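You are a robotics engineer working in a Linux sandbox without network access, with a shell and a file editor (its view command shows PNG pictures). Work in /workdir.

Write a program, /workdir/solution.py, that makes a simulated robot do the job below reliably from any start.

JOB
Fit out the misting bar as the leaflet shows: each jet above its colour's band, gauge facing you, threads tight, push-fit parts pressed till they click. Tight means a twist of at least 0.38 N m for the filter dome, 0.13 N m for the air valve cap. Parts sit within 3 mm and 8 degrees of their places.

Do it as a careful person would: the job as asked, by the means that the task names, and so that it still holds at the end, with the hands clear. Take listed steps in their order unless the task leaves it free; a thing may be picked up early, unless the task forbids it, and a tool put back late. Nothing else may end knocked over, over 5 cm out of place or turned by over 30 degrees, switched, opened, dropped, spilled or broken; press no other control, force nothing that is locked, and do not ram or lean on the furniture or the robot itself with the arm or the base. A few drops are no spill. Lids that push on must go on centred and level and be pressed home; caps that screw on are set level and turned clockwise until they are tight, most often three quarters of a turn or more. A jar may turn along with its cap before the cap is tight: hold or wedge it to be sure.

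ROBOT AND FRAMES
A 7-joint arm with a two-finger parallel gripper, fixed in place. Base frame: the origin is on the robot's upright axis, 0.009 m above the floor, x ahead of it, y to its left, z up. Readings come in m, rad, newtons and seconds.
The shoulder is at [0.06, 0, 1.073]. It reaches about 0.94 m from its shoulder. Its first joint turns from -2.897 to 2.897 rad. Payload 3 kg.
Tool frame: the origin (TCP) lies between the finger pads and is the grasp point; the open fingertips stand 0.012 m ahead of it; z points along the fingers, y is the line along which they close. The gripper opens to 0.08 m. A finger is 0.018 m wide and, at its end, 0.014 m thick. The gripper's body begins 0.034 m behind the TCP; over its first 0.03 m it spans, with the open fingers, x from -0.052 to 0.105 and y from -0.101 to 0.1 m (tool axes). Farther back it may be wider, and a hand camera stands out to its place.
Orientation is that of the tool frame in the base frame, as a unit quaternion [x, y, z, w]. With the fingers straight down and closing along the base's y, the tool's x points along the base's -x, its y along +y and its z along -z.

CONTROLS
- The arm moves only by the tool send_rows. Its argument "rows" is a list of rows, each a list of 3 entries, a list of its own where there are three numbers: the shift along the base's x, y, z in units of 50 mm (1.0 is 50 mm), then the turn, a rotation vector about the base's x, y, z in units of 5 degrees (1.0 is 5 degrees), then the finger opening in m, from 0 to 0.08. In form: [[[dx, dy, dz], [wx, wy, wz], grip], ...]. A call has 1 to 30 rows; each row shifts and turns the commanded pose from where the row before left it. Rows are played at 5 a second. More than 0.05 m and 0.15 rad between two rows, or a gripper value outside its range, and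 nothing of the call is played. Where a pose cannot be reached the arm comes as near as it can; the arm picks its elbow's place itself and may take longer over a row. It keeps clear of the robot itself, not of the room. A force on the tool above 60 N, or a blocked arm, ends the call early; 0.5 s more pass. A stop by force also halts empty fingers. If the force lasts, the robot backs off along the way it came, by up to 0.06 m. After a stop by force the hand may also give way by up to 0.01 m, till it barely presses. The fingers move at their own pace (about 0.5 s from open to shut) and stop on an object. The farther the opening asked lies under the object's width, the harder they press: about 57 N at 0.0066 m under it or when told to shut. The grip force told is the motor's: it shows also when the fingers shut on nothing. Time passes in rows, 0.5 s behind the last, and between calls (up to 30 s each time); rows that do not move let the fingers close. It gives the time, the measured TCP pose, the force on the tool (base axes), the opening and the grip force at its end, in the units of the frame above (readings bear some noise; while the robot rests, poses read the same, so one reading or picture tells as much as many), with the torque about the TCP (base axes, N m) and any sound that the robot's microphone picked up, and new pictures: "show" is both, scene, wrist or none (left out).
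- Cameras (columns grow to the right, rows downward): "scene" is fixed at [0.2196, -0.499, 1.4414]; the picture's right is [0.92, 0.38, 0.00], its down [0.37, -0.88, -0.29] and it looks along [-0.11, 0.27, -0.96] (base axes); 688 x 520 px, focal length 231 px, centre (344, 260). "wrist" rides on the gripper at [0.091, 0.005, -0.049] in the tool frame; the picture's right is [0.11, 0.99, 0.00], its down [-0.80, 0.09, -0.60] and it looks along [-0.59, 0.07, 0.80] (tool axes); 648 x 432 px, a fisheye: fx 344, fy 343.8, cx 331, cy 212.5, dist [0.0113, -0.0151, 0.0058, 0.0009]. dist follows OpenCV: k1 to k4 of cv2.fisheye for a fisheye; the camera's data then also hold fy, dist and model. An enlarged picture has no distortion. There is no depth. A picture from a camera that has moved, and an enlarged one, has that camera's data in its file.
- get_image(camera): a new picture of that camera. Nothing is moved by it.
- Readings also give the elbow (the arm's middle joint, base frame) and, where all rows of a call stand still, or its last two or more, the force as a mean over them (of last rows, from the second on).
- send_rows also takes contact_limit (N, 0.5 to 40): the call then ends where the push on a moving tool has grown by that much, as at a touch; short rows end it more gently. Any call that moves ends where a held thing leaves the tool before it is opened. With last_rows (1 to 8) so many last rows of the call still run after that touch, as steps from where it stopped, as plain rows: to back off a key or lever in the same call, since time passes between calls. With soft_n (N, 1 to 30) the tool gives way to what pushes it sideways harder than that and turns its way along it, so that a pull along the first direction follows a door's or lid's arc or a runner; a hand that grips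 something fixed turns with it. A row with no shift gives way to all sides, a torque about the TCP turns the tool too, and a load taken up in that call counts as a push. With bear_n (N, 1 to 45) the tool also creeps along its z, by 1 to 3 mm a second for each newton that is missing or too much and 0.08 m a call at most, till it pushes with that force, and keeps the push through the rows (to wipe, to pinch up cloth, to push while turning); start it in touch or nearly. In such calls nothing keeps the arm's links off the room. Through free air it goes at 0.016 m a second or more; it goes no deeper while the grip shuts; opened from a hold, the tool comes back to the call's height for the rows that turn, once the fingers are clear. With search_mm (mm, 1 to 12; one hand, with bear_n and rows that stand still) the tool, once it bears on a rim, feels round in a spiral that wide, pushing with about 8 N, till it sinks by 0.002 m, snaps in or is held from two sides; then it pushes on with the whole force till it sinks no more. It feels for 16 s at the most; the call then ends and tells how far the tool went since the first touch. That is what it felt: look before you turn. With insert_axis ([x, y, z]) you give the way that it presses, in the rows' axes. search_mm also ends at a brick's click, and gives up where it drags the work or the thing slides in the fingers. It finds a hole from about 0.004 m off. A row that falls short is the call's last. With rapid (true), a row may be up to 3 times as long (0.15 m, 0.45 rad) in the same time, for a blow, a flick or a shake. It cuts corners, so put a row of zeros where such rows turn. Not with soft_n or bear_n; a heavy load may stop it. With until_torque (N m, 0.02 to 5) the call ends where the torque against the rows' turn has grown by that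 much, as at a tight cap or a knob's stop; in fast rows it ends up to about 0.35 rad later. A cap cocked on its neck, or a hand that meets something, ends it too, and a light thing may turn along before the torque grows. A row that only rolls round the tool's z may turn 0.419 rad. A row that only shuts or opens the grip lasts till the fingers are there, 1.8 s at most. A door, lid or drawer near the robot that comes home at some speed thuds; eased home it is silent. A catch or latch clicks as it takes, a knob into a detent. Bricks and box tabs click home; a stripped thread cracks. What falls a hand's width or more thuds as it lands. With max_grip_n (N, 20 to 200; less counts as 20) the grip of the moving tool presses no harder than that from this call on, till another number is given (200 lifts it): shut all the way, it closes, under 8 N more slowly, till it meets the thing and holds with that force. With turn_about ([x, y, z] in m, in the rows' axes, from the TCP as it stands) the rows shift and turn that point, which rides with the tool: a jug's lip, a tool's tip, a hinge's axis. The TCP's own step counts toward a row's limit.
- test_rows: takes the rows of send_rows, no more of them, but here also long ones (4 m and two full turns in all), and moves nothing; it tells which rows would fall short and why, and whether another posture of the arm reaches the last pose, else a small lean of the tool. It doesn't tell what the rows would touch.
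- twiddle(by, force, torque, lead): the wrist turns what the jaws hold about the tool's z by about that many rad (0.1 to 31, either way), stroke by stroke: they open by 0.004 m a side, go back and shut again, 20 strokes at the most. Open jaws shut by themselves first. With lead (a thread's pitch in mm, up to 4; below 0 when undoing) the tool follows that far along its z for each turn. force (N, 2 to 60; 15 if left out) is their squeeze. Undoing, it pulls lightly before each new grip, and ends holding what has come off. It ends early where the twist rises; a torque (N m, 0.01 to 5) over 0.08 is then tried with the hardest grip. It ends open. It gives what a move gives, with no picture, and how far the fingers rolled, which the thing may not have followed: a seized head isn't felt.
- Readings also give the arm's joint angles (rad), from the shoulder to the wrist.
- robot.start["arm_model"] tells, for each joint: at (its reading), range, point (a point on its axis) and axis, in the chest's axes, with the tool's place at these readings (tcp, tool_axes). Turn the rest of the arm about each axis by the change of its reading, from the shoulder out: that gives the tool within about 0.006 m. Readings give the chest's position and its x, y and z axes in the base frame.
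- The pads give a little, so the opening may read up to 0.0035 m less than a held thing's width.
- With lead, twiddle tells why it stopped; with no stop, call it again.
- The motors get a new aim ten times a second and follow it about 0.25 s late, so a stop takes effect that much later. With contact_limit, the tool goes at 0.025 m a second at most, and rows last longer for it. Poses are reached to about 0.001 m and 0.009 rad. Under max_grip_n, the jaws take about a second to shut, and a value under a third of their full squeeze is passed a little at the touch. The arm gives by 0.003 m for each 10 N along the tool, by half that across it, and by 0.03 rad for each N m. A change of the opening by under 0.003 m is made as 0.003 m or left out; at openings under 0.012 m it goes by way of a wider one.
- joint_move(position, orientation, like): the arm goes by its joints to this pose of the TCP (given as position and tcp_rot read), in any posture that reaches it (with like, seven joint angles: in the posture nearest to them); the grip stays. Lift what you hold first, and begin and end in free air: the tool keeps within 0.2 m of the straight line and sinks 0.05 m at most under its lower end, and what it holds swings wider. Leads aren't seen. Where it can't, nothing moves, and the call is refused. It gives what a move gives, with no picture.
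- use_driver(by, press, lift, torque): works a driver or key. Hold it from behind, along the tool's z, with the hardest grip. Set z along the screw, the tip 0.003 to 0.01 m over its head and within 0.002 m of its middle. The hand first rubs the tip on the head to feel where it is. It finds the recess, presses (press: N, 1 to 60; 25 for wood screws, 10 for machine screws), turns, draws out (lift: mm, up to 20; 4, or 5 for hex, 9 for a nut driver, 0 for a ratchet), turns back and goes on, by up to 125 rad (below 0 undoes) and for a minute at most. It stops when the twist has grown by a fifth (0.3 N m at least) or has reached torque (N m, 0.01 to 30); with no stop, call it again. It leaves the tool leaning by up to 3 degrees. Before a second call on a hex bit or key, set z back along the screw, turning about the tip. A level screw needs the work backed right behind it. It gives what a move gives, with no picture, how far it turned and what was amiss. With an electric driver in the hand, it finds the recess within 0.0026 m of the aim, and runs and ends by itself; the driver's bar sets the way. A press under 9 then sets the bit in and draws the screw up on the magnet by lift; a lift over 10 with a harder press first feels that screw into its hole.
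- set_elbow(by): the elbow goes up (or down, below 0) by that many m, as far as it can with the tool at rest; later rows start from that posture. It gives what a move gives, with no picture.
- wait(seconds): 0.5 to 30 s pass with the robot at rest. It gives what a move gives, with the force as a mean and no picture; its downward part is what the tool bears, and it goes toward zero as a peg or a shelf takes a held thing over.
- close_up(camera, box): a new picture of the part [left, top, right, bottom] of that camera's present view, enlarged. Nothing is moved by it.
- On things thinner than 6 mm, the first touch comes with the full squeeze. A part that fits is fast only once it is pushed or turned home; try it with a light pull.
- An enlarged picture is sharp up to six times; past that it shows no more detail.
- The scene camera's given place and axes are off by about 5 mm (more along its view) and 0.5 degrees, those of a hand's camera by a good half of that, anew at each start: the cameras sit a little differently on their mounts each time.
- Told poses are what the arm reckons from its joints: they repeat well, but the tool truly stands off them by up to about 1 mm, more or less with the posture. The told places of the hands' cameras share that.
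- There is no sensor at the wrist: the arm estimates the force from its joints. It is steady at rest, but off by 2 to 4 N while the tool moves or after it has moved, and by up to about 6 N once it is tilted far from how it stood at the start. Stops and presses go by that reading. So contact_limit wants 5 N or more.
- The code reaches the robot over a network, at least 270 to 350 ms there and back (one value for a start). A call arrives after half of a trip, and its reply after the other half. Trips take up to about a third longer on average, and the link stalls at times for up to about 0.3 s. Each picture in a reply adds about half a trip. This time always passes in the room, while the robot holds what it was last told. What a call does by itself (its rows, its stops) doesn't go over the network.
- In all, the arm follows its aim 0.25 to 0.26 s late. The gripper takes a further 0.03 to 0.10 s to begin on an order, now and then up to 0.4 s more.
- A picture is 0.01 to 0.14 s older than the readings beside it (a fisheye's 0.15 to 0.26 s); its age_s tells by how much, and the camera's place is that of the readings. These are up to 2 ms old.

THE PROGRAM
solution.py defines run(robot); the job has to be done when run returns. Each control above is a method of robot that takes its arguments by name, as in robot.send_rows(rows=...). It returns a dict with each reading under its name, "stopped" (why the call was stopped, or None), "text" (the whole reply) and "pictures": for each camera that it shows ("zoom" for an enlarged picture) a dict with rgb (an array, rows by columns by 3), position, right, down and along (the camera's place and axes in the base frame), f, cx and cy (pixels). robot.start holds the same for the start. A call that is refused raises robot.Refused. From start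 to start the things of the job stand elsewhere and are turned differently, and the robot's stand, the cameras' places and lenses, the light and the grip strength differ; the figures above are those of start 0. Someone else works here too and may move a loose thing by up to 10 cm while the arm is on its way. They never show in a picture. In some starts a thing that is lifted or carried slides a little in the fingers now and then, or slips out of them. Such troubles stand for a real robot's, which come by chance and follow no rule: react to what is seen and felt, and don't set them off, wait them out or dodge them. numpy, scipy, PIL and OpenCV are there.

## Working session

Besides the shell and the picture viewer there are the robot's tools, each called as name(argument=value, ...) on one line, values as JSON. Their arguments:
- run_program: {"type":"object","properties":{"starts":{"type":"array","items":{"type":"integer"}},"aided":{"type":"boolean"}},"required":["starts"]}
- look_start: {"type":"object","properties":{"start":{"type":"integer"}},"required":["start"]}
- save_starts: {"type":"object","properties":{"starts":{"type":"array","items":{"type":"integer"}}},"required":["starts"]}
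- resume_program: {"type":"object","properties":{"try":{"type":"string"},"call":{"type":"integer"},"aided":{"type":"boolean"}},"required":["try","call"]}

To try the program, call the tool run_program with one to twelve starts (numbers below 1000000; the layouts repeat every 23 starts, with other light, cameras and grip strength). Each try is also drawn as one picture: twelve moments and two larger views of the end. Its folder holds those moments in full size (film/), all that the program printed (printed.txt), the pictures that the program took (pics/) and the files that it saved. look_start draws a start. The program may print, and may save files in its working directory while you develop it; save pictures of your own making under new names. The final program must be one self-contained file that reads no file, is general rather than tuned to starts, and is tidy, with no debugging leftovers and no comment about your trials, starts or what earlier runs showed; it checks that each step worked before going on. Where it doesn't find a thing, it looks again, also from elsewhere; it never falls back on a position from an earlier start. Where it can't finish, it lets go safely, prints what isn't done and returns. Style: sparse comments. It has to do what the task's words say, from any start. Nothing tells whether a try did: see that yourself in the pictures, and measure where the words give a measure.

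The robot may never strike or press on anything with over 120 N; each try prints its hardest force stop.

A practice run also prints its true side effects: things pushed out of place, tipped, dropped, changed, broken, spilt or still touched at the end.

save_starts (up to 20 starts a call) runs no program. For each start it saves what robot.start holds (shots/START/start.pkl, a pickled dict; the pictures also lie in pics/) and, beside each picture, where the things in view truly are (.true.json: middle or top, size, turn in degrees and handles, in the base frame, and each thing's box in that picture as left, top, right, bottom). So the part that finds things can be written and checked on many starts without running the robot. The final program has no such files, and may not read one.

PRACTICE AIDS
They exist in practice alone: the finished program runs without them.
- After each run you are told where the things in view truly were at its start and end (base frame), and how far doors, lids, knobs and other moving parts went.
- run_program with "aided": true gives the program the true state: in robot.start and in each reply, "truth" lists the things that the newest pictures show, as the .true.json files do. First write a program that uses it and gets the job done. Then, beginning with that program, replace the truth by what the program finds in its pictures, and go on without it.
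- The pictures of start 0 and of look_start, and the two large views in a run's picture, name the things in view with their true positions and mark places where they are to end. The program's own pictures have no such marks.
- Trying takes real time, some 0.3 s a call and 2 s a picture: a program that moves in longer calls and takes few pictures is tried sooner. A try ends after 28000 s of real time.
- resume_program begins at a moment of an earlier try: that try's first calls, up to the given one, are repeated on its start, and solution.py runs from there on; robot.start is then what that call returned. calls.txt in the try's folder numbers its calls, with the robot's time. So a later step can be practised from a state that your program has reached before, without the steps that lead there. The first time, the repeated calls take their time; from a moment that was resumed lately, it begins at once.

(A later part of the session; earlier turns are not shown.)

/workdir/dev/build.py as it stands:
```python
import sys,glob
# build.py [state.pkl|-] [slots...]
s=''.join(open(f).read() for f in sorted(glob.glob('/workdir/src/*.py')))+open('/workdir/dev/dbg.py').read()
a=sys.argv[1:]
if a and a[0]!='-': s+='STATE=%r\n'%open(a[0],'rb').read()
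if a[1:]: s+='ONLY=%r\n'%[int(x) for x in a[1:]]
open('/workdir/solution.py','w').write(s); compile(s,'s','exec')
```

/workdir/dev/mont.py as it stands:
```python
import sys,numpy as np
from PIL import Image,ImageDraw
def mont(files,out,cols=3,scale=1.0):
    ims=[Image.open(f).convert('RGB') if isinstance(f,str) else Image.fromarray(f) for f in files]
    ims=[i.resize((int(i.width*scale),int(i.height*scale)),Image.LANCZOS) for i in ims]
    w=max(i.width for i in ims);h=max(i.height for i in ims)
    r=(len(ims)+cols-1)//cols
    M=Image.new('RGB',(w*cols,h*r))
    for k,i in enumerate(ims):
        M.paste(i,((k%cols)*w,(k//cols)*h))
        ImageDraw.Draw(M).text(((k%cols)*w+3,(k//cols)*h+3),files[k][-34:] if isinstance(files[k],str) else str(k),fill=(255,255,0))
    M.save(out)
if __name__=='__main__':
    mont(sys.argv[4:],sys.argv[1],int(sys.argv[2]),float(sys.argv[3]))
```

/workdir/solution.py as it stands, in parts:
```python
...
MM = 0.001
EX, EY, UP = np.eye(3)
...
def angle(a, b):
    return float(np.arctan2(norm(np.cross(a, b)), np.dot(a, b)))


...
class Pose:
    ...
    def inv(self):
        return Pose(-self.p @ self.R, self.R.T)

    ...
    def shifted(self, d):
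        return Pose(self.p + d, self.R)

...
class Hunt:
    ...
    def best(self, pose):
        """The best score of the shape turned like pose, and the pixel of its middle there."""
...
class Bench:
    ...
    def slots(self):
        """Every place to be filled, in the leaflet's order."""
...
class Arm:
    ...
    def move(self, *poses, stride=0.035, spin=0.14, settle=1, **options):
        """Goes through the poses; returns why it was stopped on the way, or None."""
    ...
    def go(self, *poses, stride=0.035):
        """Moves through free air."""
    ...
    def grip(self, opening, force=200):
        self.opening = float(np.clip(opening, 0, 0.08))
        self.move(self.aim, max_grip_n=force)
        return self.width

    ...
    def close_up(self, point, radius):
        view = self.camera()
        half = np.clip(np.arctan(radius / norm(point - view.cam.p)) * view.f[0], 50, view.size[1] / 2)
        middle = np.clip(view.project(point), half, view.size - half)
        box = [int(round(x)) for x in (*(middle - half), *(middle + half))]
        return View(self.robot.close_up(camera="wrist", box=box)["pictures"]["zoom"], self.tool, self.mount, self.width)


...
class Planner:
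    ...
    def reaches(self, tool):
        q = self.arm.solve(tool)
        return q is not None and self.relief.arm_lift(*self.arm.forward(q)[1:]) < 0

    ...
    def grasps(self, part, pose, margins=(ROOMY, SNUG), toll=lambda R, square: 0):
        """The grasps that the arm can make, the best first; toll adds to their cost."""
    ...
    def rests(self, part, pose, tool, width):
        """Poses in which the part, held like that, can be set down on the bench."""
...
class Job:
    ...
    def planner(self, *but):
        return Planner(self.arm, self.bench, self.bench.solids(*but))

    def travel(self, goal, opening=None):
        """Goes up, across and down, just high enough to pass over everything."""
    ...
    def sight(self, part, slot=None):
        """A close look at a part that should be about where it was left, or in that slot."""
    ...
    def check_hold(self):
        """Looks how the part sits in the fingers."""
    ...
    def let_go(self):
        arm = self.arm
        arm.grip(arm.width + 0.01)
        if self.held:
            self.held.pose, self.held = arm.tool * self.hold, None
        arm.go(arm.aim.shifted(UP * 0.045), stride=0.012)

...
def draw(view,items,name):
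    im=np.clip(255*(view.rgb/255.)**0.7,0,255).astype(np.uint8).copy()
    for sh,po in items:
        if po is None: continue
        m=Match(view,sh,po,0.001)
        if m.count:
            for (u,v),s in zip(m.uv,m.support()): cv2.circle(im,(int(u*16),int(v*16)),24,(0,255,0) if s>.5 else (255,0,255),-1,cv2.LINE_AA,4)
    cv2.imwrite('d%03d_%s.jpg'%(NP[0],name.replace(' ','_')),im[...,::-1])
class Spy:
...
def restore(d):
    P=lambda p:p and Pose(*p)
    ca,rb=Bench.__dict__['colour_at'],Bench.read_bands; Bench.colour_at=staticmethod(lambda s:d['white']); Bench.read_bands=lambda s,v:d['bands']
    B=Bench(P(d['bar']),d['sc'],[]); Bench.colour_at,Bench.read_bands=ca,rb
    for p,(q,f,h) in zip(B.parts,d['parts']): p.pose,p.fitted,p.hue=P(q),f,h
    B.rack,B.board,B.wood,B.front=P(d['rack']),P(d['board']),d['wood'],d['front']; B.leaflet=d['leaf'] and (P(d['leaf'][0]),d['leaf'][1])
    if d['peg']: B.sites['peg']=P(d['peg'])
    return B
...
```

```bash
cd /workdir; ls dev; for r in 012 013 014 015 016 017; do echo "=== $r"; head -c 2200 runs/${r}_start7/printed.txt; done
```

```text
base0.py
bench
build.py
cal.pkl
cal7.pkl
col.pkl
dbg.py
e1.py
e2.py
e3.py
e4.py
e5.py
ed.py
lib.py
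meas.py
meas1.py
meas2.py
meas3.py
meas4.py
mont.py
summ.py
t1.py
t2.py
t3.py
t4.py
t5.py
t6.py
white.pkl
x0.py
x1.py
x2.py
x3.py
=== 012
 found float [   3.  -131.7    0.1] 1.0
at t=6.3 bar [   3.2 -131.4   38.5] F [-1.1  0.9  1.5] T [-0.21 -0.06  0.1 ] w 40.0 g 0  
grip t=8.9 bar [   3.2 -131.4   38.6] F [-1.1  0.9  1.5] T [-0.22 -0.07  0.1 ] w 19.0 g 16  
up4 t=10.1 bar [   3.1 -131.2   43.1] F [-1.2  1.8 -0.5] T [-0.35 -0.04 -0.08] w 19.0 g 16  
up t=11.9 bar [   3.6 -131.6  132.9] F [-0.7  0.4  0.1] T [-0.18  0.02 -0.06] w 19.0 g 16  
 inhand float [ 0.25 -0.16 -0.17] [0.2 0.3] 1.0
 found valve [259.1  -0.6  78.4] 0.83
 foot [258.9  -0.6  80.2]
down foot 73.3 t=19.9 bar [259.4  -0.2 111.7] F [-1.7  1.1  1.6] T [-0.35  0.03  0.16] w 19.0 g 16  
down foot 66.0 t=21.3 bar [259.5   0.6 104.4] F [-1.  -0.3  1.1] T [-0.12 -0.05  0.08] w 19.0 g 16  
down foot 59.2 t=22.7 bar [259.2  -0.2  97.6] F [-0.7  1.   0.8] T [-0.17 -0.03  0.09] w 19.0 g 16  
down foot 52.2 t=24.1 bar [259.2   0.5  90.6] F [-0.6 -0.1  1. ] T [-0.07 -0.02  0.1 ] w 19.0 g 16  
open t=25.6 bar [259.3   0.6  90.6] F [-0.6 -0.4  1. ] T [-0.06 -0.03  0.11] w 30.0 g 0  
 found float [259.2   0.1  52.2] 0.55
 found ring [-250.6 -166.2   25.2] 0.8
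at t=35.5 bar [-251.1 -165.6   36.7] F [ 0.1 -0.   1.4] T [-0.06  0.12  0.22] w 70.0 g 0  
grip t=37.9 bar [-251.1 -165.5   36.9] F [ 0.3 -0.1  1.5] T [-0.04  0.13  0.2 ] w 51.9 g 16  
up4 t=39.1 bar [-251.2 -165.5   40.8] F [ 0.7  0.8 -0.4] T [-0.14  0.25  0.05] w 51.9 g 16  
Traceback (most recent call last):
  File "solution.py", line 735, in run
    hold=fetch('ring',[-.002,.678,TZ+.025],.0118,.07,20); hold,T=hover('ring',hold,'head',site(-135,70),.015)
  File "solution.py", line 724, in fetch
    A.move(A.aim.shifted(UP*.004)); A.say('up4'); A.go(A.aim.shifted(UP*.09)); A.say('up'); return hold
                                                  ~~~~^^^^^^^^^^^^^^^^^^^^^^^
  File "solution.py", line 653, in go
    raise Setback(f"the arm did not get through ({stopped or 'out of reach'})")
<run_path>.Setback: the arm did not get through (stopped in row 3: the held thing left th=== 013
 found float [   3.  -131.7    0.1] 1.0
at t=6.3 bar [   3.2 -131.4   38.5] F [-1.1  0.9  1.5] T [-0.21 -0.06  0.1 ] w 40.0 g 0  
grip t=8.9 bar [   3.2 -131.4   38.6] F [-1.1  0.9  1.5] T [-0.22 -0.07  0.1 ] w 19.0 g 16  
up4 t=10.1 bar [   3.1 -131.2   43.1] F [-1.2  1.8 -0.5] T [-0.35 -0.04 -0.08] w 19.0 g 16  
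up t=11.9 bar [   3.6 -131.6  132.9] F [-0.7  0.4  0.1] T [-0.18  0.02 -0.06] w 19.0 g 16  
 inhand float [ 0.25 -0.16 -0.17] [0.2 0.3] 1.0
 found valve [259.1  -0.6  78.4] 0.83
 foot [258.6   0.1  80.3]
down foot 73.5 t=19.9 bar [259.2   0.5 111.9] F [-1.6  0.9  1.6] T [-0.32  0.    0.17] w 19.0 g 16  
down foot 65.9 t=21.2 bar [258.8   0.5 104.3] F [-1.4 -0.   1.4] T [-0.15 -0.06  0.15] w 19.0 g 16  
down foot 59.1 t=22.7 bar [258.9   0.7  97.5] F [-1.3  0.8  1. ] T [-0.22 -0.09  0.13] w 19.0 g 16  
down foot 52.7 t=24.1 bar [259.    0.9  91.1] F [-1.2  0.   1.1] T [-0.1  -0.01  0.14] w 19.0 g 16  
open t=25.6 bar [259.    0.9  91. ] F [-1.1 -0.1  1.3] T [-0.09 -0.01  0.14] w 30.0 g 0  
 found float [258.9   0.6  52.2] 0.54
 found ring [-250.7 -166.    25.2] 0.8
at t=35.5 bar [-250.8 -165.3   33.4] F [-0.6 -0.2  1.2] T [-0.1   0.06  0.22] w 70.0 g 0  
grip t=38.0 bar [-250.7 -165.2   33.4] F [-0.7 -0.3  1.3] T [-0.11  0.06  0.21] w 52.1 g 16  
up4 t=39.1 bar [-250.8 -165.3   36.8] F [ 0.   0.6 -0.5] T [-0.15  0.19  0.07] w 52.1 g 16  
Traceback (most recent call last):
  File "solution.py", line 735, in run
    hold=fetch('ring',[-.002,.678,TZ+.025],.008,.07,20); hold,T=hover('ring',hold,'head',site(-135,70),.015)
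  File "solution.py", line 724, in fetch
    A.move(A.aim.shifted(UP*.004)); A.say('up4'); A.go(A.aim.shifted(UP*.09)); A.say('up'); return hold
                                                  ~~~~^^^^^^^^^^^^^^^^^^^^^^^
  File "solution.py", line 653, in go
    raise Setback(f"the arm did not get through ({stopped or 'out of reach'})")
<run_path>.Setback: the arm did not get through (stopped in row 3: the held thing left the=== 014
dict_keys(['stopped', 'text', 'time', 'position', 'tcp_rot', 'ft_force', 'mean force', 'torque', 'gripper_width', 'grip_force', 'joint angles', 'elbow', "joints allow a turn about the tool's z of", 'chest position', 'chest axes', 'pictures', 'arm_model'])
Traceback (most recent call last):
  File "solution.py", line 719, in run
    A=X(robot)
  File "solution.py", line 697, in __init__
    Arm.__init__(s,robot); s.mount=MOUNT
    ~~~~~~~~~~~~^^^^^^^^^
  File "solution.py", line 562, in __init__
    self.lens = start["pictures"]["wrist"]
                ~~~~~~~~~~~~~~~~~^^^^^^^^^
KeyError: 'wrist'
=== 015
[0.0004 0.0005 0.0006] [ 0.0002  0.0003 -0.0023]
grip t=39.5 bar [-250.8 -165.3   33.3] F [-0.7 -0.2  1.2] T [-0.12  0.05  0.22] w 52.1 g 17  
up t=41.2 bar [-250.6 -165.2   36.7] F [-0.7 -0.3 -0.3] T [-0.07 -0.01  0.13] w 52.1 g 16  
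up t=43.1 bar [-250.9 -165.5   39.2] F [-0.7 -0.  -0.6] T [-0.14  0.01  0.08] w 52.1 g 16  
up t=45.4 bar [-251.1 -164.7   45.1] F [-0.1 -0.1  4.9] T [-0.29 -0.09  0.1 ] w 34.7 g 1  
up t=47.2 bar [-251.  -165.5   53.1] F [-1.2  1.1  0.8] T [-0.24 -0.14 -0.06] w 23.8 g 17  
up t=49.9 bar [-251.3 -165.6   83.5] F [-1.6  0.7 -0.2] T [-0.22 -0.06 -0.12] w 23.8 g 17  
up t=52.0 bar [-250.3 -165.5  133.4] F [0.1 0.3 0.4] T [-0.15  0.    0.13] w 23.8 g 17  
=== 016
 found ring [-250.3 -166.    25.2] 0.8
at t=8.3 bar [-250.2 -166.6   34.6] F [-0.7  0.8  1.5] T [-0.18 -0.06  0.19] w 70.0 g 0  
grip t=9.5 bar [-250.2 -166.6   34.7] F [-0.8  0.7  1.4] T [-0.16 -0.04  0.21] w 52.4 g 8  
up4 t=10.7 bar [-249.9 -166.2   38.6] F [-0.4  0.  -0.1] T [-0.22  0.02  0.09] w 52.4 g 8  
Traceback (most recent call last):
  File "solution.py", line 733, in run
    hold=fetch('ring',[-.002,.678,TZ+.025],.0095,.07,200,to=.0513); hold,T=hover('ring',hold,'head',site(-135,70),.015)
  File "solution.py", line 724, in fetch
    A.move(A.aim.shifted(UP*.004)); A.say('up4'); A.go(A.aim.shifted(UP*.09)); A.say('up'); return hold
                                                  ~~~~^^^^^^^^^^^^^^^^^^^^^^^
  File "solution.py", line 653, in go
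    raise Setback(f"the arm did not get through ({stopped or 'out of reach'})")
<run_path>.Setback: the arm did not get through (stopped in row 2: the held thing left the tool; the commanded pose is now the measured one)
=== 017
grip t=12.6 bar [-249.9 -165.8   32.8] F [-0.7  0.6  2.1] T [-0.18 -0.12  0.19] w 52.1 g 17  
up t=14.7 bar [-250.2 -165.5   38.8] F [-0.7  1.2  0.4] T [-0.25 -0.03  0.08] w 51.9 g 20  
up t=15.8 bar [-250.  -165.6   41. ] F [-1.   0.7  0. ] T [-0.21 -0.02  0.03] w 45.6 g 0 stopped in row 2: the held thing left the tool; the commanded pose is now the measured one {'stopped in row 2': 'the held thing left the tool; the commanded pose is now the measured one'}
up t=17.1 bar [-250.2 -165.5   43. ] F [-0.9  0.9 -0.6] T [-0.21  0.02  0.04] w 45.6 g 0  
up t=18.3 bar [-250.1 -165.7   44.9] F [-0.7  1.2 -0.8] T [-0.29  0.07  0.  ] w 45.6 g 0  
far t=20.0 bar [-250.  -165.3   75. ] F [-0.3  0.2  1.6] T [-0.14 -0.09  0.22] w 45.6 g 0  
wait t=25.9 bar [-250.1 -165.4   74.8] F [-0.3  0.2  1.7] T [-0.15 -0.08  0.23] w 45.6 g 0  
grip t=34.9 bar [-250.2 -166.6   33.1] F [-1.7  0.4  4.2] T [-0.08 -0.24  0.18] w 50.3 g 9  
up t=36.5 bar [-250.5 -167.1   38.1] F [-0.5  0.1 -0.3] T [ 0.05 -0.05 -0.02] w 48.7 g 0  
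up t=37.7 bar [-250.6 -167.2   39.9] F [ 0.1  0.2 -0.3] T [0.04 0.07 0.08] w 48.7 g 0  
up t=39.0 bar [-250.7 -167.2   42. ] F [ 0.2  0.3 -0.9] T [-0.02  0.13  0.02] w 48.7 g 0  
up t=40.2 bar [-250.7 -167.2   44.2] F [ 0.5  0.3 -1. ] T [-0.09  0.16  0.02] w 48.7 g 0  
far t=41.9 bar [-250.3 -166.9   73.8] F [0.4 1.4 0.9] T [-0.26  0.16  0.1 ] w 48.7 g 0  
wait t=47.8 bar [-250.2 -166.9   73.7] F [0.3 1.4 0.9] T [-0.26  0.16  0.08] w 48.7 g 0  
grip t=56.6 bar [-250.1 -167.3   32.9] F [-0.5 -0.1  3.1] T [-0.22 -0.06  0.18] w 51.0 g 2  
up t=58.2 bar [-250.2 -166.7   38.5] F [-1.4  0.1 -0.2] T [-0.16 -0.05 -0.02] w 50.7 g 0  
up t=59.4 bar [-250.  -166.9   40.4] F [-1.3 -0.3  0. ] T [-0.03 -0.07 -0.05] w 50.7 g 0  
up t=60.6 bar [-250.3 -166.9   42.4] F [-1.4 -0.5 -0.6] T [ 0.02 -0.06 -0.05] w 50.7 g 0  
up t=61.9 bar [-250.2 -166.8   44.4] F [-1.6 -0.8  0. ] T [ 0.   -0.14 -0.04] w 50.7 g 0  
far t=63.6 bar [-250.1 -166.8   73.9] F [ 0.1 -0.1  0.8] T [-0.12 -0.09  0.04] w 50.7 g 0  
wait t=69.4 bar [-250.2 -167.    73.8] F [ 0.1 -0.1  0.9] T [-0.11 -0.09  0.03] w 50.7 g 0  
grip t=78.4 bar [-250.5 -167.1   32.4] F [-0.6 -0.1  4.3] T [-0.08 -0.04  0.15] w 51.7 g 0  
up
```

```bash
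cd /workdir; ls runs/015_start7 runs/015_start7/pics runs/017_start7/pics; tail -c 1500 runs/017_start7/printed.txt; echo; head -c 2500 runs/018_start7/printed.txt; python dev/mont.py /tmp/m.png 4 0.5 runs/015_start7/pics/*zoom*.png
```

```text
runs/015_start7:
calls.txt
d00_p.png
d01_p.png
d02_p.png
d03_p.png
d04_p.png
d05_p.png
d06_p.png
d07_p.png
film
film.png
pics
printed.txt
solution.py

runs/015_start7/pics:
028_wrist.json
028_wrist.png
029_wrist.json
029_wrist.png
030_zoom.json
030_zoom.png
033_zoom.json
033_zoom.png
035_zoom.json
035_zoom.png
037_zoom.json
037_zoom.png
040_zoom.json
040_zoom.png
042_zoom.json
042_zoom.png
044_zoom.json
044_zoom.png
047_zoom.json
047_zoom.png

runs/017_start7/pics:
006_wrist.json
006_wrist.png
015_zoom.json
015_zoom.png
019_zoom.json
019_zoom.png
025_zoom.json
025_zoom.png
032_zoom.json
032_zoom.png
036_zoom.json
036_zoom.png
042_zoom.json
042_zoom.png
049_zoom.json
049_zoom.png
053_zoom.json
053_zoom.png
059_zoom.json
059_zoom.png
066_zoom.json
066_zoom.png
071_zoom.json
071_zoom.png
077_zoom.json
077_zoom.png
] T [-0.09  0.16  0.02] w 48.7 g 0  
far t=41.9 bar [-250.3 -166.9   73.8] F [0.4 1.4 0.9] T [-0.26  0.16  0.1 ] w 48.7 g 0  
wait t=47.8 bar [-250.2 -166.9   73.7] F [0.3 1.4 0.9] T [-0.26  0.16  0.08] w 48.7 g 0  
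grip t=56.6 bar [-250.1 -167.3   32.9] F [-0.5 -0.1  3.1] T [-0.22 -0.06  0.18] w 51.0 g 2  
up t=58.2 bar [-250.2 -166.7   38.5] F [-1.4  0.1 -0.2] T [-0.16 -0.05 -0.02] w 50.7 g 0  
up t=59.4 bar [-250.  -166.9   40.4] F [-1.3 -0.3  0. ] T [-0.03 -0.07 -0.05] w 50.7 g 0  
up t=60.6 bar [-250.3 -166.9   42.4] F [-1.4 -0.5 -0.6] T [ 0.02 -0.06 -0.05] w 50.7 g 0  
up t=61.9 bar [-250.2 -166.8   44.4] F [-1.6 -0.8  0. ] T [ 0.   -0.14 -0.04] w 50.7 g 0  
far t=63.6 bar [-250.1 -166.8   73.9] F [ 0.1 -0.1  0.8] T [-0.12 -0.09  0.04] w 50.7 g 0  
wait t=69.4 bar [-250.2 -167.    73.8] F [ 0.1 -0.1  0.9] T [-0.11 -0.09  0.03] w 50.7 g 0  
grip t=78.4 bar [-250.5 -167.1   32.4] F [-0.6 -0.1  4.3] T [-0.08 -0.04  0.15] w 51.7 g 0  
up t=80.0 bar [-250.4 -167.1   37.5] F [-1.   0.1 -0.4] T [ 0.03 -0.07 -0.09] w 51.7 g 0  
up t=81.2 bar [-250.5 -167.2   39.9] F [-0.8 -0.  -0.7] T [ 0.02 -0.08 -0.09] w 51.7 g 0  
up t=82.5 bar [-250.4 -167.2   41.9] F [-1.3 -0.  -1.1] T [ 0.01 -0.08 -0.08] w 51.7 g 0  
up t=83.7 bar [-250.3 -167.2   43.8] F [-0.9  0.2 -0.9] T [ 0.03 -0.04 -0.04] w 51.7 g 0  
far t=85.4 bar [-250.2 -167.    74.1] F [-0.1  1.5  0.4] T [-0.11  0.24  0.05] w 51.7 g 0  
wait t=91.2 bar [-250.3 -166.9   74.1] F [-0.   1.6  0.2] T [-0.12  0.24  0.05] w 51.7 g 0  


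grip z 32.8 w 52.6 g 3.7 ; up z 38.6 w 52.6 g 3.7 ; up z 40.7 w 52.4 g 2.3 ; up z 44.5 w 52.1 g 0.5 ; far z 49.4 w 52.1 g 0.6 ; wait z 49.4 w 52.1 g 0.1 ; 
grip z 32.5 w 52.6 g 5.7 ; up z 38.7 w 52.4 g 4.2 LEFT; up z 41.2 w 51.9 g 2.5 LEFT; up z 45.0 w 51.7 g 1.0 ; far z 50.1 w 51.7 g 0.3 ; wait z 50.0 w 51.7 g 1.0 ; 
grip z 32.8 w 51.7 g 54.3 ; up z 34.2 w 51.7 g 54.1 LEFT; up z 36.2 w 51.7 g 54.1 ; up z 39.8 w 51.2 g 0.1 ; far z 45.8 w 51.2 g 0.0 ; wait z 45.6 w 51.2 g 0.1 ; 
```

View /tmp/m.png

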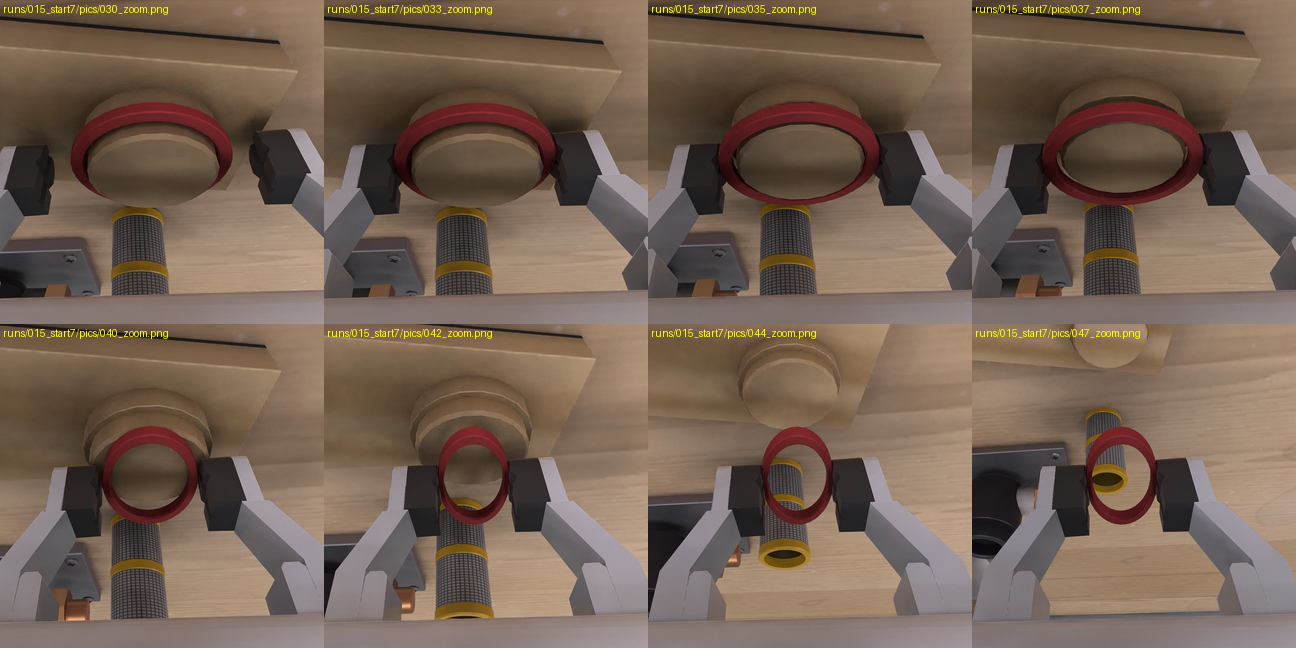

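```bash
cd /workdir; cat > dev/x4.py <<'EOF'

def run(robot):
    robot=Spy(robot); job=Job(robot)
    d=pickle.loads(STATE); job.bench=B=restore(d); job.arm.mount=d['mount']; job.slots=B.slots(); arm=job.arm
    part=B.parts[1]; out=[]
    try:
      for n,(lo,hi,dz,stride) in enumerate([(2,5,0,1),(5,9,0,1),(9,18,0,1),(2,5,-3,1),(5,9,-3,1),(9,18,-3,1),(5,9,-3,.5),(9,18,-3,.5),(18,60,-3,.5),(2,5,-3,3),(5,9,-3,3)]):
        g=next(job.planner(part).grasps(part,part.pose))
        job.travel(g.tool.shifted(UP*.045),g.opening); job.sight(part)
        g=next(job.planner(part).grasps(part,part.pose)); tool=g.tool.shifted(UP*dz*MM)
        arm.move(tool,stride=.005,contact_limit=9)
        arm.grip(0,20); w0=arm.width; aim=w0+(.35 if lo<4 else .1 if lo<8 else -.1)*MM; tr=[]
        for k in range(8):
            arm.grip(w0+.006); arm.grip(aim); f=arm.reply['grip_force']; tr.append('%.2f>%.2f:%.1f'%((aim-w0)*1e3,(arm.width-w0)*1e3,f))
            if lo<=f<=hi: break
            aim+=(.12 if f>hi else -.12)*MM
        p0=part.pose; job.held,job.hold=part,arm.tool.inv()*part.pose; z0=job.hold.p[2]
        top=arm.aim.shifted(UP*.013); st=0
        for _ in range(4):
            if not arm.move(top,stride=stride*MM): break
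            st+=1
        try: job.check_hold(); res='held z %.1f->%.1f tilt %.1f'%(z0*1e3,job.hold.p[2]*1e3,np.degrees(angle((arm.tool*job.hold).axis,UP)))
        except Setback: res='LOST'
        print(n,(lo,hi,dz,stride),' '.join(tr),'| stops',st,'w %.2f g %.1f'%((arm.width-w0)*1e3,arm.reply['grip_force']),res)
        arm.move(tool.shifted(UP*.002),stride=.003,contact_limit=6); job.let_go(); part.pose=p0
    except Exception: print(traceback.format_exc()[-600:])
EOF
python dev/build.py runs/023_start0/s075.pkl; cat dev/x4.py >> solution.py
```

```text
(no output)
```

resume_program(try="023_start0", call=75)

```text
start 0: the program ran to its end; ended at 275 s after 40 calls; force stops 0; side effects: none; picture: runs/024_start0/film.png
truly, at the start (base frame, m): seal ring middle [0.713, -0.156, 0.759], turned -145.0 degrees; valve float middle [0.642, -0.097, 0.75], turned -32.0 degrees; mesh cartridge middle [0.363, -0.66, 0.762], turned 76.0 degrees; filter dome middle [0.546, -0.337, 0.757], turned 113.0 degrees; air valve cap middle [0.309, -0.766, 0.744], turned -134.0 degrees; small pressure gauge middle [0.602, -0.261, 0.765], turned -2.0 degrees; mist riser middle [0.484, -0.48, 0.778], turned 50.0 degrees; mist riser middle [0.43, -0.512, 0.778], turned -162.0 degrees; mist riser middle [0.375, -0.545, 0.778], turned 144.0 degrees; mist riser middle [0.321, -0.577, 0.778], turned 145.0 degrees; blue jet middle [0.205, -0.612, 0.74], turned -54.0 degrees; orange jet middle [0.39, -0.334, 0.74], turned 43.0 degrees; green jet middle [0.554, -0.686, 0.74], turned -119.0 degrees; red jet middle [0.594, -0.59, 0.739], turned -100.0 degrees; mist spreader middle [0.496, -0.232, 0.74], turned 120.0 degrees; mist spreader middle [0.553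, -0.137, 0.74], turned 151.0 degrees
truly, at the end (base frame, m): seal ring middle [0.717, -0.16, 0.762], turned -154.0 degrees; valve float middle [0.46, -0.635, 0.804], turned -74.0 degrees; mesh cartridge middle [0.363, -0.66, 0.762], turned 76.0 degrees; filter dome middle [0.546, -0.337, 0.757], turned 113.0 degrees; air valve cap middle [0.309, -0.766, 0.744], turned -134.0 degrees; small pressure gauge middle [0.602, -0.261, 0.765], turned -2.0 degrees; mist riser middle [0.484, -0.48, 0.778], turned 50.0 degrees; mist riser middle [0.43, -0.512, 0.778], turned -162.0 degrees; mist riser middle [0.375, -0.545, 0.778], turned 144.0 degrees; mist riser middle [0.321, -0.577, 0.778], turned 145.0 degrees; blue jet middle [0.205, -0.612, 0.74], turned -54.0 degrees; orange jet middle [0.39, -0.334, 0.74], turned 43.0 degrees; green jet middle [0.267, -0.656, 0.74], turned 120.0 degrees; red jet middle [0.257, -0.614, 0.74], turned -72.0 degrees; mist spreader middle [0.496, -0.232, 0.74], turned 120.0 degrees; mist spreader middle [0.553, -0.137, 0.74], turned 151.0 degrees
0 (2, 5, 0, 1) 0.35>0.70:3.8 | stops 1 w 0.40 g 1.0 held z 6.3->13.8 tilt 0.0
1 (5, 9, 0, 1) 0.10>0.30:2.6 -0.02>0.30:0.6 -0.14>0.30:4.8 -0.26>-0.80:53.2 -0.14>-0.80:52.9 -0.02>0.30:0.2 -0.14>0.30:4.5 -0.26>-0.80:53.9 | stops 0 w -0.40 g 0.1 LOST
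Traceback (most recent call last):
  File "solution.py", line 1853, in run
    job.travel(g.tool.shifted(UP*.045),g.opening); job.sight(part)
                                                   ~~~~~~~~~^^^^^^
  File "solution.py", line 1790, in new
    try: r=old(s,*a,**k)
           ~~~^^^^^^^^^^
  File "solution.py", line 1483, in sight
    raise Setback(f"the {part.name} is not where it was expected")
<run_path>.Setback: the ring is not where it was expected
```

```bash
cd /workdir
python dev/mont.py /tmp/m.png 6 0.33 runs/017_start7/pics/0{15,19,25,32,36,42}_zoom.png runs/024_start0/d*.jpg
```

```text
(no output)
```

View /tmp/m.png

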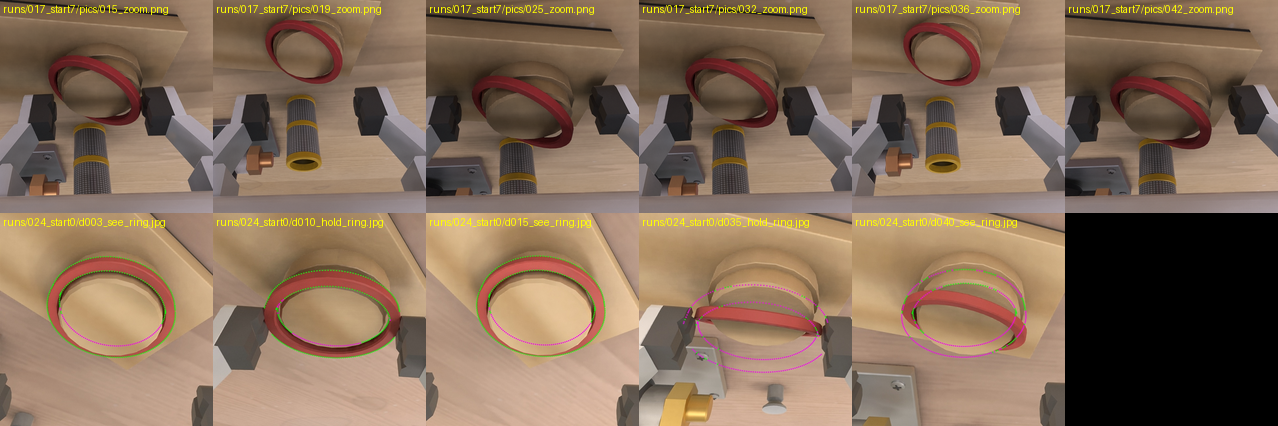

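```bash
cd /workdir; cat > dev/x4.py <<'EOF'

def run(robot):
    robot=Spy(robot); job=Job(robot)
    d=pickle.loads(STATE); job.bench=B=restore(d); job.arm.mount=d['mount']; job.slots=B.slots(); arm=job.arm
    part=B.parts[1]; out=[]
    def say(t,pic=True):
        print(t,'z %.1f w %.1f g %.1f Fz %.1f'%((arm.tool.p[2]-p0.p[2])*1e3,arm.width*1e3,arm.reply['grip_force'],arm.force[2]),'LEFT' if arm.reply['stopped'] else '',end='; ')
        if pic: draw(arm.close_up(arm.tool(UP*.008),.04),[],t)
    try:
      for n,(aim,) in enumerate([(42.5,),(0,),(42.5,),(0,)]):
        g=next(job.planner(part).grasps(part,part.pose))
        job.travel(g.tool.shifted(UP*.045),g.opening); job.sight(part); p0=part.pose
        g=next(job.planner(part).grasps(part,part.pose)); tool=g.tool.shifted(-UP*2.5*MM)
        arm.move(tool,stride=.005,contact_limit=9)
        arm.grip(aim*B.mm,20); say('grip',0)
        for dz in (9,14,30):
            top=tool.shifted(UP*dz*MM)
            for _ in range(4):
                if not arm.move(top,stride=(1 if dz<15 else 3)*MM): break
                say('stop',0)
            say('up%d'%dz)
        for w in (36,46):
            if w*B.mm>arm.width+.003: arm.grip(w*B.mm,20); say('open%d'%w)
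        arm.move(tool.shifted(UP*.008),stride=.003,contact_limit=6); say('down')
        arm.grip(50*B.mm,20); say('open50',0)
        job.let_go(); say('end'); print()
    except Exception: print(traceback.format_exc()[-200:])
EOF
python dev/build.py runs/023_start0/s075.pkl; cat dev/x4.py >> solution.py
```

```text
(no output)
```

resume_program(try="023_start0", call=75)

```text
start 0: the program ran to its end; ended at 232 s after 22 calls; force stops 0; side effects: none; picture: runs/025_start0/film.png
truly, at the start (base frame, m): seal ring middle [0.713, -0.156, 0.759], turned -145.0 degrees; valve float middle [0.642, -0.097, 0.75], turned -32.0 degrees; mesh cartridge middle [0.363, -0.66, 0.762], turned 76.0 degrees; filter dome middle [0.546, -0.337, 0.757], turned 113.0 degrees; air valve cap middle [0.309, -0.766, 0.744], turned -134.0 degrees; small pressure gauge middle [0.602, -0.261, 0.765], turned -2.0 degrees; mist riser middle [0.484, -0.48, 0.778], turned 50.0 degrees; mist riser middle [0.43, -0.512, 0.778], turned -162.0 degrees; mist riser middle [0.375, -0.545, 0.778], turned 144.0 degrees; mist riser middle [0.321, -0.577, 0.778], turned 145.0 degrees; blue jet middle [0.205, -0.612, 0.74], turned -54.0 degrees; orange jet middle [0.39, -0.334, 0.74], turned 43.0 degrees; green jet middle [0.554, -0.686, 0.74], turned -119.0 degrees; red jet middle [0.594, -0.59, 0.739], turned -100.0 degrees; mist spreader middle [0.496, -0.232, 0.74], turned 120.0 degrees; mist spreader middle [0.553, -0.137, 0.74], turned 151.0 degrees
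truly, at the end (base frame, m): seal ring middle [0.719, -0.162, 0.762], turned -84.0 degrees; valve float middle [0.46, -0.635, 0.804], turned -74.0 degrees; mesh cartridge middle [0.363, -0.66, 0.762], turned 76.0 degrees; filter dome middle [0.546, -0.337, 0.757], turned 113.0 degrees; air valve cap middle [0.309, -0.766, 0.744], turned -134.0 degrees; small pressure gauge middle [0.602, -0.261, 0.765], turned -2.0 degrees; mist riser middle [0.484, -0.48, 0.778], turned 50.0 degrees; mist riser middle [0.43, -0.512, 0.778], turned -162.0 degrees; mist riser middle [0.375, -0.545, 0.778], turned 144.0 degrees; mist riser middle [0.321, -0.577, 0.778], turned 145.0 degrees; blue jet middle [0.205, -0.612, 0.74], turned -54.0 degrees; orange jet middle [0.39, -0.334, 0.74], turned 43.0 degrees; green jet middle [0.267, -0.656, 0.74], turned 120.0 degrees; red jet middle [0.257, -0.614, 0.74], turned -72.0 degrees; mist spreader middle [0.496, -0.232, 0.74], turned 120.0 degrees; mist spreader middle [0.553, -0.137, 0.74], turned 151.0 degrees
grip z 3.3 w 54.8 g 16.5 Fz -1.1 ; stop z 12.7 w 44.8 g 0.0 Fz 0.0 LEFT; up9 z 12.8 w 44.8 g 0.0 Fz 0.0 ; up14 z 17.2 w 44.8 g 0.0 Fz -0.1 ; up30 z 34.2 w 44.8 g 0.1 Fz 0.5 ; open46 z 34.1 w 48.8 g 0.2 Fz 0.5 ; down z 18.1 w 48.1 g 11.4 Fz 0.7 LEFT; open50 z 18.4 w 53.3 g 0.0 Fz 0.2 ; end z 62.9 w 63.3 g 0.1 Fz -0.5 ; 
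*a,**k)
           ~~~^^^^^^^^^^
  File "solution.py", line 1483, in sight
    raise Setback(f"the {part.name} is not where it was expected")
<run_path>.Setback: the ring is not where it was expected
```

```bash
cd /workdir; python dev/mont.py /tmp/m.png 4 0.4 runs/025_start0/d*.jpg
```

```text
(no output)
```

View /tmp/m.png

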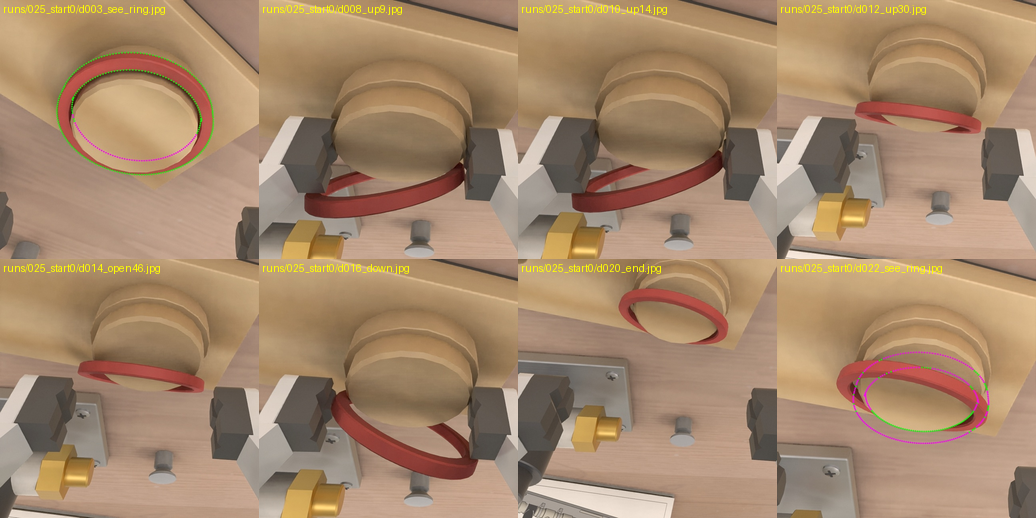

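```bash
cd /workdir; cat > dev/x4.py <<'EOF'

def run(robot):
    robot=Spy(robot); job=Job(robot)
    d=pickle.loads(STATE); job.bench=B=restore(d); job.arm.mount=d['mount']; job.slots=B.slots(); arm=job.arm
    part=B.parts[1]; out=[]
    try:
      for n,(lo,hi,stride) in enumerate([(lo,hi,s) for _ in range(3) for lo,hi in ((.6,2.2),(2.2,5)) for s in (1,3,10)]):
        g=next(job.planner(part).grasps(part,part.pose))
        job.travel(g.tool.shifted(UP*.045),g.opening); job.sight(part)
        g=next(job.planner(part).grasps(part,part.pose)); tool=g.tool.shifted(-UP*2.5*MM)
        arm.move(tool,stride=.005,contact_limit=9)
        arm.grip(0,20); w0=arm.width; aim=w0+.4*MM; tr=[]
        for k in range(10):
            arm.grip(w0+.006); arm.grip(aim); f=arm.reply['grip_force']; tr.append('%.2f>%.1f:%.1f'%(aim*1e3-55,arm.width*1e3-55,f))
            if lo<=f<=hi: break
            aim+=(.1 if f>hi else -.1)*MM
        p0=part.pose; job.held,job.hold=part,arm.tool.inv()*part.pose; z0=job.hold.p[2]
        top=arm.aim.shifted(UP*.025); st=0
        for _ in range(4):
            if f>8 or not arm.move(top,stride=stride*MM): break
            st+=1
        try: job.check_hold(); res='z %.1f->%.1f tilt %.0f'%(z0*1e3,job.hold.p[2]*1e3,np.degrees(angle((arm.tool*job.hold).axis,UP)))
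        except Setback: res='LOST'
        print(stride,'w0 %.1f'%(w0*1e3-55),' '.join(tr),'| st',st,'w %.1f g %.1f'%(arm.width*1e3-55,arm.reply['grip_force']),res)
        arm.move(tool.shifted(UP*.004),stride=.003,contact_limit=6); job.let_go(); part.pose=p0
    except Exception: print(traceback.format_exc()[-100:])
EOF
python dev/build.py runs/023_start0/s075.pkl; cat dev/x4.py >> solution.py
```

```text
(no output)
```

resume_program(try="023_start0", call=75)

```text
start 0: the program ran to its end; ended at 430 s after 114 calls; force stops 0; side effects: none; picture: runs/026_start0/film.png
truly, at the start (base frame, m): seal ring middle [0.713, -0.156, 0.759], turned -145.0 degrees; valve float middle [0.642, -0.097, 0.75], turned -32.0 degrees; mesh cartridge middle [0.363, -0.66, 0.762], turned 76.0 degrees; filter dome middle [0.546, -0.337, 0.757], turned 113.0 degrees; air valve cap middle [0.309, -0.766, 0.744], turned -134.0 degrees; small pressure gauge middle [0.602, -0.261, 0.765], turned -2.0 degrees; mist riser middle [0.484, -0.48, 0.778], turned 50.0 degrees; mist riser middle [0.43, -0.512, 0.778], turned -162.0 degrees; mist riser middle [0.375, -0.545, 0.778], turned 144.0 degrees; mist riser middle [0.321, -0.577, 0.778], turned 145.0 degrees; blue jet middle [0.205, -0.612, 0.74], turned -54.0 degrees; orange jet middle [0.39, -0.334, 0.74], turned 43.0 degrees; green jet middle [0.554, -0.686, 0.74], turned -119.0 degrees; red jet middle [0.594, -0.59, 0.739], turned -100.0 degrees; mist spreader middle [0.496, -0.232, 0.74], turned 120.0 degrees; mist spreader middle [0.553, -0.137, 0.74], turned 151.0 degrees
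truly, at the end (base frame, m): seal ring middle [0.713, -0.16, 0.762], turned -152.0 degrees; valve float middle [0.46, -0.635, 0.804], turned -74.0 degrees; mesh cartridge middle [0.363, -0.66, 0.762], turned 76.0 degrees; filter dome middle [0.546, -0.337, 0.757], turned 113.0 degrees; air valve cap middle [0.309, -0.766, 0.744], turned -134.0 degrees; small pressure gauge middle [0.602, -0.261, 0.765], turned -2.0 degrees; mist riser middle [0.484, -0.48, 0.778], turned 50.0 degrees; mist riser middle [0.43, -0.512, 0.778], turned -162.0 degrees; mist riser middle [0.375, -0.545, 0.778], turned 144.0 degrees; mist riser middle [0.321, -0.577, 0.778], turned 145.0 degrees; blue jet middle [0.205, -0.612, 0.74], turned -54.0 degrees; orange jet middle [0.39, -0.334, 0.74], turned 43.0 degrees; green jet middle [0.267, -0.656, 0.74], turned 120.0 degrees; red jet middle [0.257, -0.614, 0.74], turned -72.0 degrees; mist spreader middle [0.496, -0.232, 0.74], turned 120.0 degrees; mist spreader middle [0.553, -0.137, 0.74], turned 151.0 degrees
1 w0 -0.6 -0.20>0.1:3.2 -0.10>0.1:1.0 | st 0 w 0.1 g 1.1 z 4.3->6.1 tilt 0
3 w0 0.1 0.50>0.9:2.4 0.60>0.9:0.7 | st 0 w 0.9 g 1.1 z 3.7->4.0 tilt 0
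10 w0 -0.6 -0.20>0.1:3.0 -0.10>0.1:1.2 | st 0 w 0.1 g 0.0 z 4.1->7.3 tilt 0
1 w0 -0.2 0.20>0.5:3.4 | st 1 w -0.2 g 0.6 z 4.2->10.2 tilt 1
3 w0 -0.2 0.20>0.9:0.0 0.10>0.1:3.6 | st 0 w -0.2 g 1.2 z 4.0->7.8 tilt 0
10 w0 -0.2 0.20>0.5:0.2 0.10>0.1:3.6 | st 0 w -0.2 g 0.1 LOST
1 w0 0.1 0.50>0.9:3.8 0.60>0.9:0.3 0.50>0.9:0.3 0.40>0.9:0.0 0.30>0.9:4.8 0.40>0.9:1.2 | st 0 w 0.9 g 0.2 z 4.1->6.2 tilt 1
3 w0 0.1 0.50>0.9:3.6 0.60>0.9:1.2 | st 0 w 0.9 g 0.0 LOST
    g=next(job.planner(part).grasps(part,part.pose)); tool=g.tool.shifted(-UP*2.5*MM)
StopIteration
```

```bash
cd /workdir
cat > dev/x4.py <<'EOF'

def run(robot):
    robot=Spy(robot); job=Job(robot)
    d=pickle.loads(STATE); job.bench=B=restore(d); job.arm.mount=d['mount']; job.slots=B.slots(); arm=job.arm
    part=B.parts[1]; out=[]; D=52.8*B.mm
    def say(t,pic=True):
        print(t,'w %.1f g %.1f'%((arm.width-D)*1e3,arm.reply['grip_force']),'LEFT' if arm.reply['stopped'] else '',end='; ')
        if pic: draw(arm.close_up(arm.tool(UP*.012),.04),[],t)
    try:
        g=next(job.planner(part).grasps(part,part.pose))
        job.travel(g.tool.shifted(UP*.045),g.opening); job.sight(part)
        g=next(job.planner(part).grasps(part,part.pose)); tool=g.tool.shifted(-UP*2.5*MM)
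        arm.move(tool,stride=.005,contact_limit=9)
        for k in range(14):
            arm.grip(D+.006); arm.grip(D+(.2-.15*k)*MM); say('%.2f'%(.2-.15*k),0)
            if arm.reply['grip_force']>1.5: break
        job.held,job.hold=part,arm.tool.inv()*part.pose
        for _ in range(3): arm.move(tool.shifted(UP*.02),stride=.003)
        say('up',0); job.check_hold(); pl=job.planner(part)
        rest=next(r for r in pl.rests(part,arm.tool*job.hold,arm.tool.shifted(UP*.008),arm.width) if pl.reaches(r*job.hold.inv())); part.pose=None
        low=rest*job.hold.inv(); job.travel(low.shifted(UP*.015)); say('carried')
        arm.move(low,stride=.002,contact_limit=6); zt=arm.tool.p[2]; print('touch',(zt-B.level)*1e3); job.let_go(); part.pose=rest
        for sq,to in ((1,4),(2,None),(4,1),(8,1),(16,4),(4,1),(1,4)):
            job.sight(part); tool=Pose([*part.pose.p[:2],zt+.7*MM],low.R); arm.opening=D+.01
            arm.go(tool.shifted(UP*.01)); arm.move(tool,stride=.003)
            arm.grip(D-sq*MM,20); say('sq%d'%sq,0)
            for _ in range(2): arm.move(tool.shifted(UP*.008),stride=.003)
            say('up%d'%sq)
            arm.move(*[tool.shifted(UP*z) for z in (.03,.008,.03,.008)]); say('shaken%d'%sq)
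            if to: arm.grip(D-to*MM,20); say('to%d'%to)
            job.let_go(); print()
    except Exception: print(traceback.format_exc()[-300:])
EOF
python dev/build.py runs/023_start0/s075.pkl; cat dev/x4.py >> solution.py
```

```text
(no output)
```

resume_program(try="023_start0", call=75)

```text
start 0: the program ran to its end; ended at 236 s after 26 calls; force stops 0; side effects: the hand isn't clear of mb seal; picture: runs/027_start0/film.png
truly, at the start (base frame, m): seal ring middle [0.713, -0.156, 0.759], turned -145.0 degrees; valve float middle [0.642, -0.097, 0.75], turned -32.0 degrees; mesh cartridge middle [0.363, -0.66, 0.762], turned 76.0 degrees; filter dome middle [0.546, -0.337, 0.757], turned 113.0 degrees; air valve cap middle [0.309, -0.766, 0.744], turned -134.0 degrees; small pressure gauge middle [0.602, -0.261, 0.765], turned -2.0 degrees; mist riser middle [0.484, -0.48, 0.778], turned 50.0 degrees; mist riser middle [0.43, -0.512, 0.778], turned -162.0 degrees; mist riser middle [0.375, -0.545, 0.778], turned 144.0 degrees; mist riser middle [0.321, -0.577, 0.778], turned 145.0 degrees; blue jet middle [0.205, -0.612, 0.74], turned -54.0 degrees; orange jet middle [0.39, -0.334, 0.74], turned 43.0 degrees; green jet middle [0.554, -0.686, 0.74], turned -119.0 degrees; red jet middle [0.594, -0.59, 0.739], turned -100.0 degrees; mist spreader middle [0.496, -0.232, 0.74], turned 120.0 degrees; mist spreader middle [0.553, -0.137, 0.74], turned 151.0 degrees
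truly, at the end (base frame, m): seal ring middle [0.714, -0.157, 0.759], turned -145.0 degrees; valve float middle [0.46, -0.635, 0.804], turned -74.0 degrees; mesh cartridge middle [0.363, -0.66, 0.762], turned 76.0 degrees; filter dome middle [0.546, -0.337, 0.757], turned 113.0 degrees; air valve cap middle [0.309, -0.766, 0.744], turned -134.0 degrees; small pressure gauge middle [0.602, -0.261, 0.765], turned -2.0 degrees; mist riser middle [0.484, -0.48, 0.778], turned 50.0 degrees; mist riser middle [0.43, -0.512, 0.778], turned -162.0 degrees; mist riser middle [0.375, -0.545, 0.778], turned 144.0 degrees; mist riser middle [0.321, -0.577, 0.778], turned 145.0 degrees; blue jet middle [0.205, -0.612, 0.74], turned -54.0 degrees; orange jet middle [0.39, -0.334, 0.74], turned 43.0 degrees; green jet middle [0.267, -0.656, 0.74], turned 120.0 degrees; red jet middle [0.257, -0.614, 0.74], turned -72.0 degrees; mist spreader middle [0.496, -0.232, 0.74], turned 120.0 degrees; mist spreader middle [0.553, -0.137, 0.74], turned 151.0 degrees
0.20 w 0.2 g 0.1 ; 0.05 w 0.2 g 0.1 ; -0.10 w 0.2 g 0.0 ; -0.25 w -0.6 g 1.0 ; -0.40 w -0.6 g 0.2 ; -0.55 w -0.6 g 0.5 ; -0.70 w -0.6 g 0.2 ; -0.85 w -0.6 g 0.1 ; -1.00 w -0.6 g 3.8 ; up w -1.3 g 0.1 ; r(part)
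                 ~~~~~~~~~~~~~~^^
  File "solution.py", line 1790, in new
    try: r=old(s,*a,**k)
           ~~~^^^^^^^^^^
  File "solution.py", line 1577, in check_hold
    raise Setback(f"the {part.name} is not seen in the fingers")
<run_path>.Setback: the ring is not seen in the fingers
```

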